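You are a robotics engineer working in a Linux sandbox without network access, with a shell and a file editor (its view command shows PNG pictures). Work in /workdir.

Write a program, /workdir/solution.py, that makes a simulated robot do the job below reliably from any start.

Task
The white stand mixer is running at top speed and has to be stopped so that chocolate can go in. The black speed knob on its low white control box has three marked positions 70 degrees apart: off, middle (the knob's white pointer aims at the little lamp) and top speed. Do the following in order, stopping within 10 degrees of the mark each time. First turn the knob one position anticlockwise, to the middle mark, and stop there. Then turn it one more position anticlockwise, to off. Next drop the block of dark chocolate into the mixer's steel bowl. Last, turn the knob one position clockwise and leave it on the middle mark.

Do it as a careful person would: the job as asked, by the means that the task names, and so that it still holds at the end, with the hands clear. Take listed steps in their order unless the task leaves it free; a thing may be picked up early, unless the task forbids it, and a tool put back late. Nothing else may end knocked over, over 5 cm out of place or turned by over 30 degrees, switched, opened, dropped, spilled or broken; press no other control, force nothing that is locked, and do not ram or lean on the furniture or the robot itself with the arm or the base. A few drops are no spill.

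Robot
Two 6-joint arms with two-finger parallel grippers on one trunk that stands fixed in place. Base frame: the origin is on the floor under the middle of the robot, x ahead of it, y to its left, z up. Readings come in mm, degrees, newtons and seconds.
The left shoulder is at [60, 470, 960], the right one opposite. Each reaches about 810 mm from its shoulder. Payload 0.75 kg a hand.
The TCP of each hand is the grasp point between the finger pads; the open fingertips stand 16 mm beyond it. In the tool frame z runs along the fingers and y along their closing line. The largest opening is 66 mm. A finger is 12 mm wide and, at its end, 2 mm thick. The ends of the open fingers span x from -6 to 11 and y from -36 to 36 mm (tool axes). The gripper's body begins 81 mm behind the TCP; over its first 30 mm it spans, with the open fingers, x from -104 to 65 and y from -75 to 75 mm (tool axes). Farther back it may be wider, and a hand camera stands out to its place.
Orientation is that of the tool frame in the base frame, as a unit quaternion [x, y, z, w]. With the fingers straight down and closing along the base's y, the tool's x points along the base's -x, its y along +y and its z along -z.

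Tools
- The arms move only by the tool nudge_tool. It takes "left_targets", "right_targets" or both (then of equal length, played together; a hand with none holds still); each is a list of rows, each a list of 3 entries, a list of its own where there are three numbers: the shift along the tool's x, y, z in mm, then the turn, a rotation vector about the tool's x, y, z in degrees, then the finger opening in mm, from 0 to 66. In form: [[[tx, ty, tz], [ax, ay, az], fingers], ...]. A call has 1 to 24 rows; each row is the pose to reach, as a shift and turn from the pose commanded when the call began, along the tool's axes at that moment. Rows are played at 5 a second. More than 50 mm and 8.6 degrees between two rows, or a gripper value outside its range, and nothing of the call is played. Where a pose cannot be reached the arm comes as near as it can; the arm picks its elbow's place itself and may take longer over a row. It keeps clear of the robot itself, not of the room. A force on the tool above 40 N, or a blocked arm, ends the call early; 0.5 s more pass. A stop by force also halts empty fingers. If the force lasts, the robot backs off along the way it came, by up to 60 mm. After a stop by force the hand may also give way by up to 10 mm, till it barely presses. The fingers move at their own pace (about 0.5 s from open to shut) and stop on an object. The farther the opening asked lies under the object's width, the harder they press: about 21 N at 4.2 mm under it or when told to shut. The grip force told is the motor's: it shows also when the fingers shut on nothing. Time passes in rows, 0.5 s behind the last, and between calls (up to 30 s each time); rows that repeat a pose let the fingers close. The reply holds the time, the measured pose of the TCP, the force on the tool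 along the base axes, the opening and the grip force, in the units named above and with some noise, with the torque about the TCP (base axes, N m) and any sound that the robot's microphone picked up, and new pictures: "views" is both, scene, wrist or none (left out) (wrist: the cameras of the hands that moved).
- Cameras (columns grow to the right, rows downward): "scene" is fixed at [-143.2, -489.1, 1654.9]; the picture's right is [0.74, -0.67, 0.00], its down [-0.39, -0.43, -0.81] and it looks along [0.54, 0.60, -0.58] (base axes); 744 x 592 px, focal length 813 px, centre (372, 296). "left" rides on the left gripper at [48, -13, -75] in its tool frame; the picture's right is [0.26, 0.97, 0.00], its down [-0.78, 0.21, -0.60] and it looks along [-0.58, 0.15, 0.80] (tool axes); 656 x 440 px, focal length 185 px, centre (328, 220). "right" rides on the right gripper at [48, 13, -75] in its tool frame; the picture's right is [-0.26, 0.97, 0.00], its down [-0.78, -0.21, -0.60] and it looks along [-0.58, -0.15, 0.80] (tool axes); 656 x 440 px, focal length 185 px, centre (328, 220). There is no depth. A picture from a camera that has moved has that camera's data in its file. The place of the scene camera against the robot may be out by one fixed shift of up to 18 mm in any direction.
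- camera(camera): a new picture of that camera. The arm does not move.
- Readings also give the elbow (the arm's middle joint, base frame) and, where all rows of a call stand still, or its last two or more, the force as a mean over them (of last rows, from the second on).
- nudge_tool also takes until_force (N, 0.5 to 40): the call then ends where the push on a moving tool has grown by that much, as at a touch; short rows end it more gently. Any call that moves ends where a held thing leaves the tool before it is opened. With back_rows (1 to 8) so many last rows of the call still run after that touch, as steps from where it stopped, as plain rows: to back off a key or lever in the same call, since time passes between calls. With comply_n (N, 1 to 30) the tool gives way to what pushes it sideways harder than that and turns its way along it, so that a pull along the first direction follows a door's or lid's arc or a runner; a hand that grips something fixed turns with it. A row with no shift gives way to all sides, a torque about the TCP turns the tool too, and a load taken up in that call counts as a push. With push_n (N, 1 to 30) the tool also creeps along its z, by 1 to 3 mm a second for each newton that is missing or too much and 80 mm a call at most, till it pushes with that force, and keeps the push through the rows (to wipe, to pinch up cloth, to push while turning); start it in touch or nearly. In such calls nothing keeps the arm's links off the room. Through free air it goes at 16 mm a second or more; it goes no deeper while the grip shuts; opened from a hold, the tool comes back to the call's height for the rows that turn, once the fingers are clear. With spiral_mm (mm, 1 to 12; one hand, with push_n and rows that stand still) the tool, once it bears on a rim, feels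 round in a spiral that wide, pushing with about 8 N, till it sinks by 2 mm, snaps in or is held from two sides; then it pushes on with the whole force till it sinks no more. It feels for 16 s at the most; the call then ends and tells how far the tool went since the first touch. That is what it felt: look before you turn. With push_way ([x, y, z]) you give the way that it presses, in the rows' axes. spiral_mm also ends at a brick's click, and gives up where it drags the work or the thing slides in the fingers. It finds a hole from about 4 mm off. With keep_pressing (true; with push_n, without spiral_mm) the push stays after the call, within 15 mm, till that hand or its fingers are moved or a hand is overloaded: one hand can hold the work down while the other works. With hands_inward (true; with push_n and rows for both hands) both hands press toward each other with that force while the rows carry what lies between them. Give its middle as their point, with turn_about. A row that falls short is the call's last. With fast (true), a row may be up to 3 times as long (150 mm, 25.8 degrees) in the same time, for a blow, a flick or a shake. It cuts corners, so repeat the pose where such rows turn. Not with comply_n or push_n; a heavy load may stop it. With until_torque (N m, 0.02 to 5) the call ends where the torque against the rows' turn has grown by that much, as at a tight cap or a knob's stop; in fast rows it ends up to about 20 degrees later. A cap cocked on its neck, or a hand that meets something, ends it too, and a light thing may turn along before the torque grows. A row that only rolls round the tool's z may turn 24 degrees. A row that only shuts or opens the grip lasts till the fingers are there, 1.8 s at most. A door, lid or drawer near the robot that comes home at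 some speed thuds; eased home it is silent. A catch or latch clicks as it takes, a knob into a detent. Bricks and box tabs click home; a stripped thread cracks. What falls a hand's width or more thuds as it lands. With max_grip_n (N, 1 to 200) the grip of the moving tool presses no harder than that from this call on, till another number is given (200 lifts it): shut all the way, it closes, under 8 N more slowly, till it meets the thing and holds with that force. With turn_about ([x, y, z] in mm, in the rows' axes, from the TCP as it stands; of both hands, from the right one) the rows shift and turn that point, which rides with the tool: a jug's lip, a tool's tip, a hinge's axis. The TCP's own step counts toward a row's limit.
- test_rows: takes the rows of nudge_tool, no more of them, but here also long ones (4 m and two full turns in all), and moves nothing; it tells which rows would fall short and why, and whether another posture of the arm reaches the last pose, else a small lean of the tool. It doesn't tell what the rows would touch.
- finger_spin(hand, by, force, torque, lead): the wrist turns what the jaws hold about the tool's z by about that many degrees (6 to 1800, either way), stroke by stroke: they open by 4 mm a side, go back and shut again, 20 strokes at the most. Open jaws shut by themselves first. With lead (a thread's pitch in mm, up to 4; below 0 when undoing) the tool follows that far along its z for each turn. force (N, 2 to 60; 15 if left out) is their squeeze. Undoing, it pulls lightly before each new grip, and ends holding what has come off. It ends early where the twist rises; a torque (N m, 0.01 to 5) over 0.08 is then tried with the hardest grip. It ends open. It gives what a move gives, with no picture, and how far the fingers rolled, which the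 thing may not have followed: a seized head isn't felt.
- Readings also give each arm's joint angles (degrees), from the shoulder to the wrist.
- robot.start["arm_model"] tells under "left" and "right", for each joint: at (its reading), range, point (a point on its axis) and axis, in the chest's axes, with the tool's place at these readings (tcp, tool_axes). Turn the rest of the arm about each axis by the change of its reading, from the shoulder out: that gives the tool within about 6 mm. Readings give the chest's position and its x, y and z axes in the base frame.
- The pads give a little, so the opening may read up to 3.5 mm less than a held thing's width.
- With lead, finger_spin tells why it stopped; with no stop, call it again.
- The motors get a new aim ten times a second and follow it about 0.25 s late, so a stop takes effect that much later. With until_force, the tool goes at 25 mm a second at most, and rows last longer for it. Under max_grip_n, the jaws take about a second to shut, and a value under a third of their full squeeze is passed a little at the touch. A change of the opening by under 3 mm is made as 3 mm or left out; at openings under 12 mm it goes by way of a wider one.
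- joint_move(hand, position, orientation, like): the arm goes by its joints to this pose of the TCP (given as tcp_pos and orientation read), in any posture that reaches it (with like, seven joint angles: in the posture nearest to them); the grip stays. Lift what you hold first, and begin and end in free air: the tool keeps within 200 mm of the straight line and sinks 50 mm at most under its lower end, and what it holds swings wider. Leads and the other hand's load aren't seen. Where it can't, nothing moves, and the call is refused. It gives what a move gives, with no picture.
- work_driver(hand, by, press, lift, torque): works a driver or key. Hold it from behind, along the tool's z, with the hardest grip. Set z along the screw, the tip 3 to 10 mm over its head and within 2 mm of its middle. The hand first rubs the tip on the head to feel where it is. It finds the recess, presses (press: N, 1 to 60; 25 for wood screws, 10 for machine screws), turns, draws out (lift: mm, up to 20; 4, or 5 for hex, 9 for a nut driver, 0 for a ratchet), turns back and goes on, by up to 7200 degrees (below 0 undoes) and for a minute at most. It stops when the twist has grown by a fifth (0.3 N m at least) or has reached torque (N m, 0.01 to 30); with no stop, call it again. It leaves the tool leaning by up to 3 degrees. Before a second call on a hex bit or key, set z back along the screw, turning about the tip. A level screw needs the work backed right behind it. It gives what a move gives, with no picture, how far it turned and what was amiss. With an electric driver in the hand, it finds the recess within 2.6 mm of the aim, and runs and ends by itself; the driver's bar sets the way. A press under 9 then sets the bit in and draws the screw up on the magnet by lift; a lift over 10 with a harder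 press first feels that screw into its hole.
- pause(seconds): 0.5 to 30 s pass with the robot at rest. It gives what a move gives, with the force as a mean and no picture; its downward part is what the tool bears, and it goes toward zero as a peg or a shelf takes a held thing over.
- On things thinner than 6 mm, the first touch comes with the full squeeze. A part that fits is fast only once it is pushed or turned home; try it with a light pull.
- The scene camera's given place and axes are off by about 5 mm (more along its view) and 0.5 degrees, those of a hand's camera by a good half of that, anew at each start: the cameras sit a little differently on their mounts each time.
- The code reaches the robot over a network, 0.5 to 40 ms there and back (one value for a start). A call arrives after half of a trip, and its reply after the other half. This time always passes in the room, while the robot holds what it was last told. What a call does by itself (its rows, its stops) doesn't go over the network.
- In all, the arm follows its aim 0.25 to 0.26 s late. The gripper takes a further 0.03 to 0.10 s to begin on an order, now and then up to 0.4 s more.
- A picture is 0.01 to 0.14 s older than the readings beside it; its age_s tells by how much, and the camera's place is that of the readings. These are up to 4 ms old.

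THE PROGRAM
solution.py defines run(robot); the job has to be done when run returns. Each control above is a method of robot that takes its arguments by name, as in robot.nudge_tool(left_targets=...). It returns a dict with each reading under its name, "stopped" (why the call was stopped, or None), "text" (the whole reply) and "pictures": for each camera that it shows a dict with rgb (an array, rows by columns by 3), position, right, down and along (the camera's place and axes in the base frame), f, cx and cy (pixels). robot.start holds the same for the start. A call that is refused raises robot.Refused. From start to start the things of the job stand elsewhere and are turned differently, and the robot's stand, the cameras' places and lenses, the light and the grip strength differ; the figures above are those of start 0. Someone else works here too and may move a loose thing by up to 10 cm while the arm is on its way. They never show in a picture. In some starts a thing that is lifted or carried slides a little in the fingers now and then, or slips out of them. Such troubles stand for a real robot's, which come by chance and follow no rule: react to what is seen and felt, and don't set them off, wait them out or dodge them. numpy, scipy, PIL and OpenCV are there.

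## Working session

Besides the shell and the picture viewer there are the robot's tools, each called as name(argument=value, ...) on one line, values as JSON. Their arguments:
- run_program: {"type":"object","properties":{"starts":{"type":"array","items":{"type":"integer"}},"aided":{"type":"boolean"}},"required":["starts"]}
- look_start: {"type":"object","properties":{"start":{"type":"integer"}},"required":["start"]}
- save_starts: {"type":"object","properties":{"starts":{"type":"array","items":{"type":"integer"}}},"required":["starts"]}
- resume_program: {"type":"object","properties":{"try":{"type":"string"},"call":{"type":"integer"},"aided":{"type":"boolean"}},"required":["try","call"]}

Start 0 reads:
time: 0.0
left_tcp_pos: [300.1, 470.1, 1158.2]
left_orientation: [0.001, 1.0, -0.001, -0.003]
left_force: [-0.4, 0.1, -0.6]
left_moment: [0.03, 0.07, 0.01]
left_grip_width: 65.9
left_grip_force: 0.0
left_joint angles: [-0.1, -19.3, 0.0, 90.8, 0.1, 108.9, -0.2]
left_elbow: [17.0, 470.0, 1263.0]
right_tcp_pos: [300.3, -470.3, 1157.9]
right_orientation: [0.002, 1.0, -0.001, -0.004]
right_force: [-0.5, 0.0, 0.1]
right_moment: [-0.03, -0.02, 0.01]
right_grip_width: 65.9
right_grip_force: 0.0
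right_joint angles: [0.0, -19.2, 0.0, 90.8, -0.1, 109.0, 0.2]
right_elbow: [18.0, -470.0, 1263.1]
chest position: [-0.2, -0.0, 959.9]
chest axes: [[1.0, 0.0, 0.0], [0.0, 1.0, 0.0], [0.0, 0.0, 1.0]]
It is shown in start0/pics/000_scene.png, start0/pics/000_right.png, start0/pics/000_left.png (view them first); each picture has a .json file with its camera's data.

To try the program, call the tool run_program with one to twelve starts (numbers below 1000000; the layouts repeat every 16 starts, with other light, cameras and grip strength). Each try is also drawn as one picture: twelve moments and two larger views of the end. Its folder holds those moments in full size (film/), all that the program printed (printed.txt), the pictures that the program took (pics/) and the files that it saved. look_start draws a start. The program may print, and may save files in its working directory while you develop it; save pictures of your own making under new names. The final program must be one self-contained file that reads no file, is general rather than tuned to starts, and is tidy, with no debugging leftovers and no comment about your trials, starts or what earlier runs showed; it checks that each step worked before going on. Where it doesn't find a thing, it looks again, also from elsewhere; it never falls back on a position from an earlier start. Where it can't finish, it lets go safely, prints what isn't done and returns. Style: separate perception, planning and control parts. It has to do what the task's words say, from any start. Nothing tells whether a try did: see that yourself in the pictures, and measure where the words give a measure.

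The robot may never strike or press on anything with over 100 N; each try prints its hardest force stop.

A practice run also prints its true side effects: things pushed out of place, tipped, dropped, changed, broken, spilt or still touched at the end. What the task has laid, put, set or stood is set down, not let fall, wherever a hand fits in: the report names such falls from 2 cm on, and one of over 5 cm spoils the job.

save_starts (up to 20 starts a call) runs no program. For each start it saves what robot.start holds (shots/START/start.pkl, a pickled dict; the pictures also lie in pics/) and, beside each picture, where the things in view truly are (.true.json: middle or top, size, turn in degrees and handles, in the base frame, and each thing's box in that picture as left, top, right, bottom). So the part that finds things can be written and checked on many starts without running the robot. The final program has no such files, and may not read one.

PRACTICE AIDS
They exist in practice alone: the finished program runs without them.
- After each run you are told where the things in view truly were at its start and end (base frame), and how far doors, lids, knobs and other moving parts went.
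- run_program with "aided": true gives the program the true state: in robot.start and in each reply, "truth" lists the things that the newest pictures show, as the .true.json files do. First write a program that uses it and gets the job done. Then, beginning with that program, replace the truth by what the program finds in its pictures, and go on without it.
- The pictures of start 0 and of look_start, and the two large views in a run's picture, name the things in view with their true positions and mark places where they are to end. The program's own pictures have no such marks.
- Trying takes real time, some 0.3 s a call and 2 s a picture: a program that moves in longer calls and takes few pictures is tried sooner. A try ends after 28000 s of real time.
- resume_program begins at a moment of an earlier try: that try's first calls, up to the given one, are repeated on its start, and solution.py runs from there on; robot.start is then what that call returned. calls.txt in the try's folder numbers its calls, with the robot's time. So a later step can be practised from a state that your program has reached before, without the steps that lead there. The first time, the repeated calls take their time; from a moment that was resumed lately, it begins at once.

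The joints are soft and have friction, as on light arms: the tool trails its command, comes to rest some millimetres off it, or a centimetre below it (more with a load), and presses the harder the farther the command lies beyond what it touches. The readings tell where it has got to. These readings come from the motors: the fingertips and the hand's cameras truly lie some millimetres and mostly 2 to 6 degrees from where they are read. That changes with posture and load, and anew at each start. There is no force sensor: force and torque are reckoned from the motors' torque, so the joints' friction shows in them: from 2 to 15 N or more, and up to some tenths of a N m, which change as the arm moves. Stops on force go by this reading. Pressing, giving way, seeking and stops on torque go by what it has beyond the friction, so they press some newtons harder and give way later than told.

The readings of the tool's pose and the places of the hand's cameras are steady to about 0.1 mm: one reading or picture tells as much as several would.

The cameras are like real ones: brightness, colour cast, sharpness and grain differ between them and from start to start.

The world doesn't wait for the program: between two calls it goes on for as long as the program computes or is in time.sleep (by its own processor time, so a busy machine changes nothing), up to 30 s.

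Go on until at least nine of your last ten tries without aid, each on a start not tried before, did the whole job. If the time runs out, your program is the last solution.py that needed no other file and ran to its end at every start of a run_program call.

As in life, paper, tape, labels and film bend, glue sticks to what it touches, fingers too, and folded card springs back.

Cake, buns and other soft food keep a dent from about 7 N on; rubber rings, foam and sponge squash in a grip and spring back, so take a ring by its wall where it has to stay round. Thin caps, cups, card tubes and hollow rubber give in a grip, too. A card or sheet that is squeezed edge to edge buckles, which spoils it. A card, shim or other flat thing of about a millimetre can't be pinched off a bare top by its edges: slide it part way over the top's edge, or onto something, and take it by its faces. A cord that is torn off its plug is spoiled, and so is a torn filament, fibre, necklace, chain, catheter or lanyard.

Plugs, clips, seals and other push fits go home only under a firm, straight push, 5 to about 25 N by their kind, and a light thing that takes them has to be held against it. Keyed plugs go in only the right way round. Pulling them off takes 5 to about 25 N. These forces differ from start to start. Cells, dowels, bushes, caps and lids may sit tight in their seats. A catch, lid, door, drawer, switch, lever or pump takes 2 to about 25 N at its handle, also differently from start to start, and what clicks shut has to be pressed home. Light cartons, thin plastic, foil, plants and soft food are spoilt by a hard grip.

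```bash
cd /workdir; ls -laR . | head -50; cat start0/pics/*.json; nproc; free -g; python3 -c "import numpy, scipy, cv2, PIL; print(numpy.__version__, scipy.__version__, cv2.__version__, PIL.__version__)"; python3 --version; pip list 2>/dev/null
```

```text
.:
total 16
drwxr-xr-x  4 agent agent 4096 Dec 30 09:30 .
drwxr-xr-x 22 root  root  4096 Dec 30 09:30 ..
drwxr-xr-x  2 agent agent 4096 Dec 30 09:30 pics
drwxr-xr-x  3 agent agent 4096 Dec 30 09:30 start0

./pics:
total 8
drwxr-xr-x 2 agent agent 4096 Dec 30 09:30 .
drwxr-xr-x 4 agent agent 4096 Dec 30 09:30 ..

./start0:
total 12
drwxr-xr-x 3 agent agent 4096 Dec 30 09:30 .
drwxr-xr-x 4 agent agent 4096 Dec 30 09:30 ..
drwxr-xr-x 2 agent agent 4096 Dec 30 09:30 pics

./start0/pics:
total 1256
drwxr-xr-x 2 agent agent   4096 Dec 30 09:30 .
drwxr-xr-x 3 agent agent   4096 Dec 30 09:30 ..
-rw-r--r-- 1 agent agent    196 Jan  1  1970 000_left.json
-rw-r--r-- 1 agent agent 301520 Jan  1  1970 000_left.png
-rw-r--r-- 1 agent agent    198 Jan  1  1970 000_right.json
-rw-r--r-- 1 agent agent 397200 Jan  1  1970 000_right.png
-rw-r--r-- 1 agent agent    196 Jan  1  1970 000_scene.json
-rw-r--r-- 1 agent agent 563720 Jan  1  1970 000_scene.png
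{"position": [253.1, 457.8, 1232.6], "right": [-0.2551, 0.9669, 0.0014], "down": [0.7788, 0.2046, 0.5929], "along": [0.5731, 0.1523, -0.8052], "f": 185.4, "cx": 328.0, "cy": 220.0, "age_s": 0.042}{"position": [252.6, -458.6, 1233.1], "right": [0.2587, 0.966, -0.0023], "down": [0.7796, -0.2074, 0.5909], "along": [0.5704, -0.1547, -0.8067], "f": 185.4, "cx": 328.0, "cy": 220.0, "age_s": 0.027}{"position": [-143.2, -489.1, 1654.9], "right": [0.7441, -0.668, 0.0], "down": [-0.3891, -0.4334, -0.8129], "along": [0.543, 0.6049, -0.5825], "f": 813.3, "cx": 372.0, "cy": 296.0, "age_s": 0.052}2
               total        used        free      shared  buff/cache   available
Mem:               3           0           3           0           0           3
Swap:              0           0           0
2.3.5 1.16.1 4.12.0 12.3.0
Python 3.13.15
```

View /workdir/start0/pics/000_scene.png

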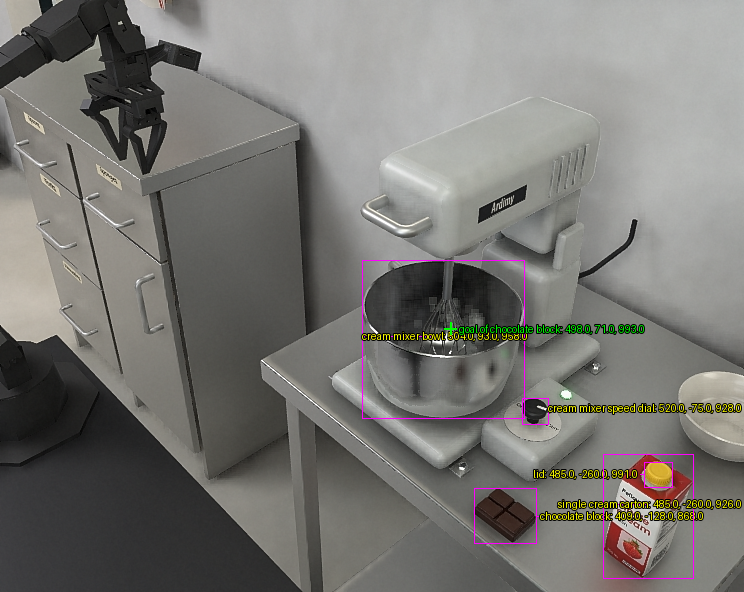

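View /workdir/start0/pics/000_right.png

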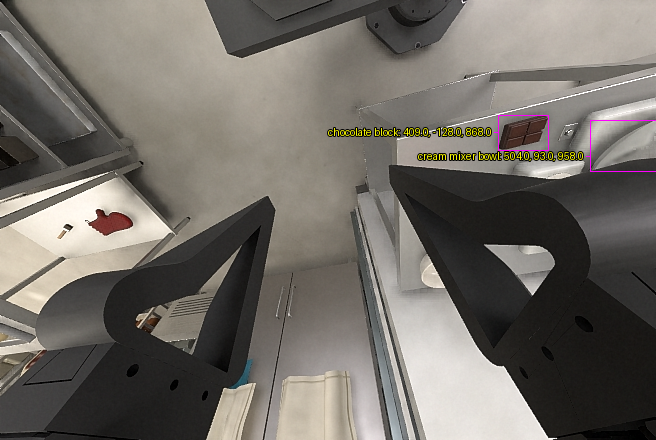

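View /workdir/start0/pics/000_left.png

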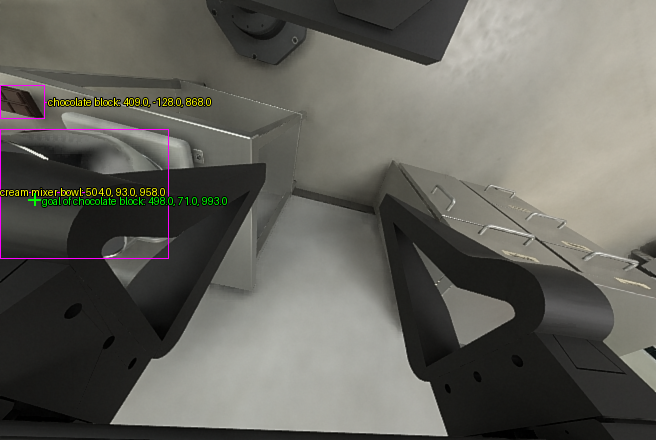

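save_starts(starts=[0,1,2,3,4,5,6,7,8,9,10,11,12,13,14,15,16,17,18,19])

```text
shots/0: start.pkl, pics/000_scene.true.json, pics/000_right.true.json, pics/000_left.true.json
shots/1: start.pkl, pics/000_scene.true.json, pics/000_right.true.json, pics/000_left.true.json
shots/2: start.pkl, pics/000_scene.true.json, pics/000_right.true.json, pics/000_left.true.json
shots/3: start.pkl, pics/000_scene.true.json, pics/000_right.true.json, pics/000_left.true.json
shots/4: start.pkl, pics/000_scene.true.json, pics/000_right.true.json, pics/000_left.true.json
shots/5: start.pkl, pics/000_scene.true.json, pics/000_right.true.json, pics/000_left.true.json
shots/6: start.pkl, pics/000_scene.true.json, pics/000_right.true.json, pics/000_left.true.json
shots/7: start.pkl, pics/000_scene.true.json, pics/000_right.true.json, pics/000_left.true.json
shots/8: start.pkl, pics/000_scene.true.json, pics/000_right.true.json, pics/000_left.true.json
shots/9: start.pkl, pics/000_scene.true.json, pics/000_right.true.json, pics/000_left.true.json
shots/10: start.pkl, pics/000_scene.true.json, pics/000_right.true.json, pics/000_left.true.json
shots/11: start.pkl, pics/000_scene.true.json, pics/000_right.true.json, pics/000_left.true.json
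shots/12: start.pkl, pics/000_scene.true.json, pics/000_right.true.json, pics/000_left.true.json
shots/13: start.pkl, pics/000_scene.true.json, pics/000_right.true.json, pics/000_left.true.json
shots/14: start.pkl, pics/000_scene.true.json, pics/000_right.true.json, pics/000_left.true.json
shots/15: start.pkl, pics/000_scene.true.json, pics/000_right.true.json, pics/000_left.true.json
shots/16: start.pkl, pics/000_scene.true.json, pics/000_right.true.json, pics/000_left.true.json
shots/17: start.pkl, pics/000_scene.true.json, pics/000_right.true.json, pics/000_left.true.json
shots/18: start.pkl, pics/000_scene.true.json, pics/000_right.true.json, pics/000_left.true.json
shots/19: start.pkl, pics/000_scene.true.json, pics/000_right.true.json, pics/000_left.true.json
```

```bash
cd /workdir; ls -R shots/0; cat shots/0/pics/000_scene.true.json; python3 -c "
import pickle, numpy as np
d=pickle.load(open('shots/0/start.pkl','rb'))
def show(d,ind=0):
    for k,v in d.items():
        if isinstance(v,dict):
            print(' '*ind,k); show(v,ind+2)
        elif isinstance(v,np.ndarray) and v.size>20: print(' '*ind,k,v.shape,v.dtype)
        else: print(' '*ind,k,repr(v))
show(d)
"
```

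```text
shots/0:
pics
start.pkl

shots/0/pics:
000_left.json
000_left.png
000_left.true.json
000_right.json
000_right.png
000_right.true.json
000_scene.json
000_scene.png
000_scene.true.json
{"time_s": 0.0, "things": [{"name": "cream mixer speed dial", "centre": [520.0, -75.0, 928.0], "handles": [[520.0, -75.0, 932.0]], "moves": "turns", "axis": [0.0, 0.0, -1.0], "pivot": [520.0, -75.0, 910.0], "now": 140.0, "shut_open": [0.0, 140.0], "box": [522, 398, 548, 424]}, {"name": "chocolate block", "centre": [409.0, -128.0, 868.0], "size": [60.0, 44.0, 17.0], "yaw": -89.0, "tilt": 0, "foot_top_z": [860.0, 877.0], "box": [474, 488, 536, 543]}, {"name": "cream mixer bowl", "centre": [504.0, 93.0, 958.0], "size": [254.0, 208.0, 135.0], "yaw": -106.0, "tilt": 0, "foot_top_z": [890.0, 1025.0], "handles": [[537.0, 207.0, 978.0]], "box": [362, 260, 524, 418]}, {"name": "lid", "centre": [485.0, -260.0, 991.0], "size": [27.0, 27.0, 11.0], "yaw": -90.0, "tilt": 0, "foot_top_z": [985.0, 996.0], "box": [644, 462, 672, 487]}, {"name": "single cream carton", "centre": [485.0, -260.0, 926.0], "size": [57.0, 57.0, 133.0], "yaw": -90.0, "tilt": 0, "foot_top_z": [860.0, 993.0], "box": [603, 454, 693, 578]}]} stopped None
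 text 'time: 0.0\nleft_tcp_pos: [300.1, 470.1, 1158.2]\nleft_orientation: [0.001, 1.0, -0.001, -0.003]\nleft_force: [-0.4, 0.1, -0.6]\nleft_moment: [0.03, 0.07, 0.01]\nleft_grip_width: 65.9\nleft_grip_force: 0.0\nleft_joint angles: [-0.1, -19.3, 0.0, 90.8, 0.1, 108.9, -0.2]\nleft_elbow: [17.0, 470.0, 1263.0]\nright_tcp_pos: [300.3, -470.3, 1157.9]\nright_orientation: [0.002, 1.0, -0.001, -0.004]\nright_force: [-0.5, 0.0, 0.1]\nright_moment: [-0.03, -0.02, 0.01]\nright_grip_width: 65.9\nright_grip_force: 0.0\nright_joint angles: [0.0, -19.2, 0.0, 90.8, -0.1, 109.0, 0.2]\nright_elbow: [18.0, -470.0, 1263.1]\nchest position: [-0.2, -0.0, 959.9]\nchest axes: [[1.0, 0.0, 0.0], [0.0, 1.0, 0.0], [0.0, 0.0, 1.0]]'
 time 0.0
 left_tcp_pos [300.1, 470.1, 1158.2]
 left_orientation [0.001, 1.0, -0.001, -0.003]
 left_force [-0.4, 0.1, -0.6]
 left_moment [0.03, 0.07, 0.01]
 left_grip_width 65.9
 left_grip_force 0.0
 left_joint angles [-0.1, -19.3, 0.0, 90.8, 0.1, 108.9, -0.2]
 left_elbow [17.0, 470.0, 1263.0]
 right_tcp_pos [300.3, -470.3, 1157.9]
 right_orientation [0.002, 1.0, -0.001, -0.004]
 right_force [-0.5, 0.0, 0.1]
 right_moment [-0.03, -0.02, 0.01]
 right_grip_width 65.9
 right_grip_force 0.0
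 right_joint angles [0.0, -19.2, 0.0, 90.8, -0.1, 109.0, 0.2]
 right_elbow [18.0, -470.0, 1263.1]
 chest position [-0.2, -0.0, 959.9]
 chest axes [[1.0, 0.0, 0.0], [0.0, 1.0, 0.0], [0.0, 0.0, 1.0]]
 pictures
   scene
     position array([-143.2, -489.1, 1654.9])
     right array([ 0.7441, -0.668 ,  0.    ])
     down array([-0.3891, -0.4334, -0.8129])
     along array([ 0.543 ,  0.6049, -0.5825])
     f 813.3
     cx 372.0
     cy 296.0
     age_s 0.052
     rgb (592, 744, 3) uint8
   right
     position array([ 252.6, -458.6, 1233.1])
     right array([ 0.2587,  0.966 , -0.0023])
     down array([ 0.7796, -0.2074,  0.5909])
     along array([ 0.5704, -0.1547, -0.8067])
     f 185.4
     cx 328.0
     cy 220.0
     age_s 0.027
     rgb (440, 656, 3) uint8
   left
     position array([ 253.1,  457.8, 1232.6])
     right array([-0.2551,  0.9669,  0.0014])
     down array([0.7788, 0.2046, 0.5929])
     along array([ 0.5731,  0.1523, -0.8052])
     f 185.4
     cx 328.0
     cy 220.0
     age_s 0.042
     rgb (440, 656, 3) uint8
 arm_model
   left
     at [-0.09, -19.32, 0.0, 90.83, 0.06, 108.86, -0.19]
     range [[-175.0, 175.0], [-104.0, 70.0], [0.0, 0.0], [2.0, 178.0], [-175.0, 175.0], [-105.0, 126.0], [-175.0, 175.0]]
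     point [[60.0, 470.0, -48.0], [60.0, 470.0, 0.0], [60.0, 470.0, 0.0], [17.0, 469.9, 302.8], [206.6, 470.2, 366.2], [301.5, 470.4, 397.9], [300.8, 470.3, 293.2]]
     axis [[0.0, 0.0, -1.0], [-0.0016, 1.0, 0.0], [0.0, 0.0, 0.0], [-0.0016, 1.0, 0.0], [-0.9484, -0.0016, -0.3171], [-0.0013, 1.0, -0.001], [0.0066, 0.001, 1.0]]
     slides [False, False, False, False, False, False, False]
     tcp [300.2, 470.2, 198.2]
     tool_axes [[-1.0, 0.0013, 0.0058], [0.0013, 1.0, -0.001], [-0.0058, -0.001, -1.0]]
   right
     at [0.04, -19.2, 0.0, 90.76, -0.08, 108.96, 0.15]
     range [[-175.0, 175.0], [-104.0, 70.0], [0.0, 0.0], [2.0, 178.0], [-175.0, 175.0], [-105.0, 126.0], [-175.0, 175.0]]
     point [[60.0, -470.0, -48.1], [60.0, -470.0, 0.0], [60.0, -470.0, 0.0], [17.6, -470.0, 302.9], [207.3, -469.9, 366.1], [302.2, -469.8, 397.8], [301.2, -470.0, 293.0]]
     axis [[0.0, 0.0, 1.0], [-0.0007, 1.0, 0.0], [0.0, 0.0, 0.0], [-0.0007, 1.0, 0.0], [0.9487, 0.0007, 0.3162], [-0.0003, 1.0, -0.0013], [-0.0092, -0.0013, -1.0]]
     slides [False, False, False, False, False, False, False]
     tcp [300.4, -470.1, 198.0]
     tool_axes [[-1.0, 0.0031, 0.0084], [0.0031, 1.0, -0.0013], [-0.0084, -0.0013, -1.0]]
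```

```bash
cd /workdir; mkdir -p dev; python3 -c "
from PIL import Image
for k,rng in enumerate([range(0,6),range(6,12),range(12,18)]):
    im=Image.new('RGB',(744*3,592*2))
    for j,i in enumerate(rng):
        im.paste(Image.open(f'shots/{i}/pics/000_scene.png'),((j%3)*744,(j//3)*592))
    im.save(f'dev/m{k}.png')
"
```

```text
(no output)
```

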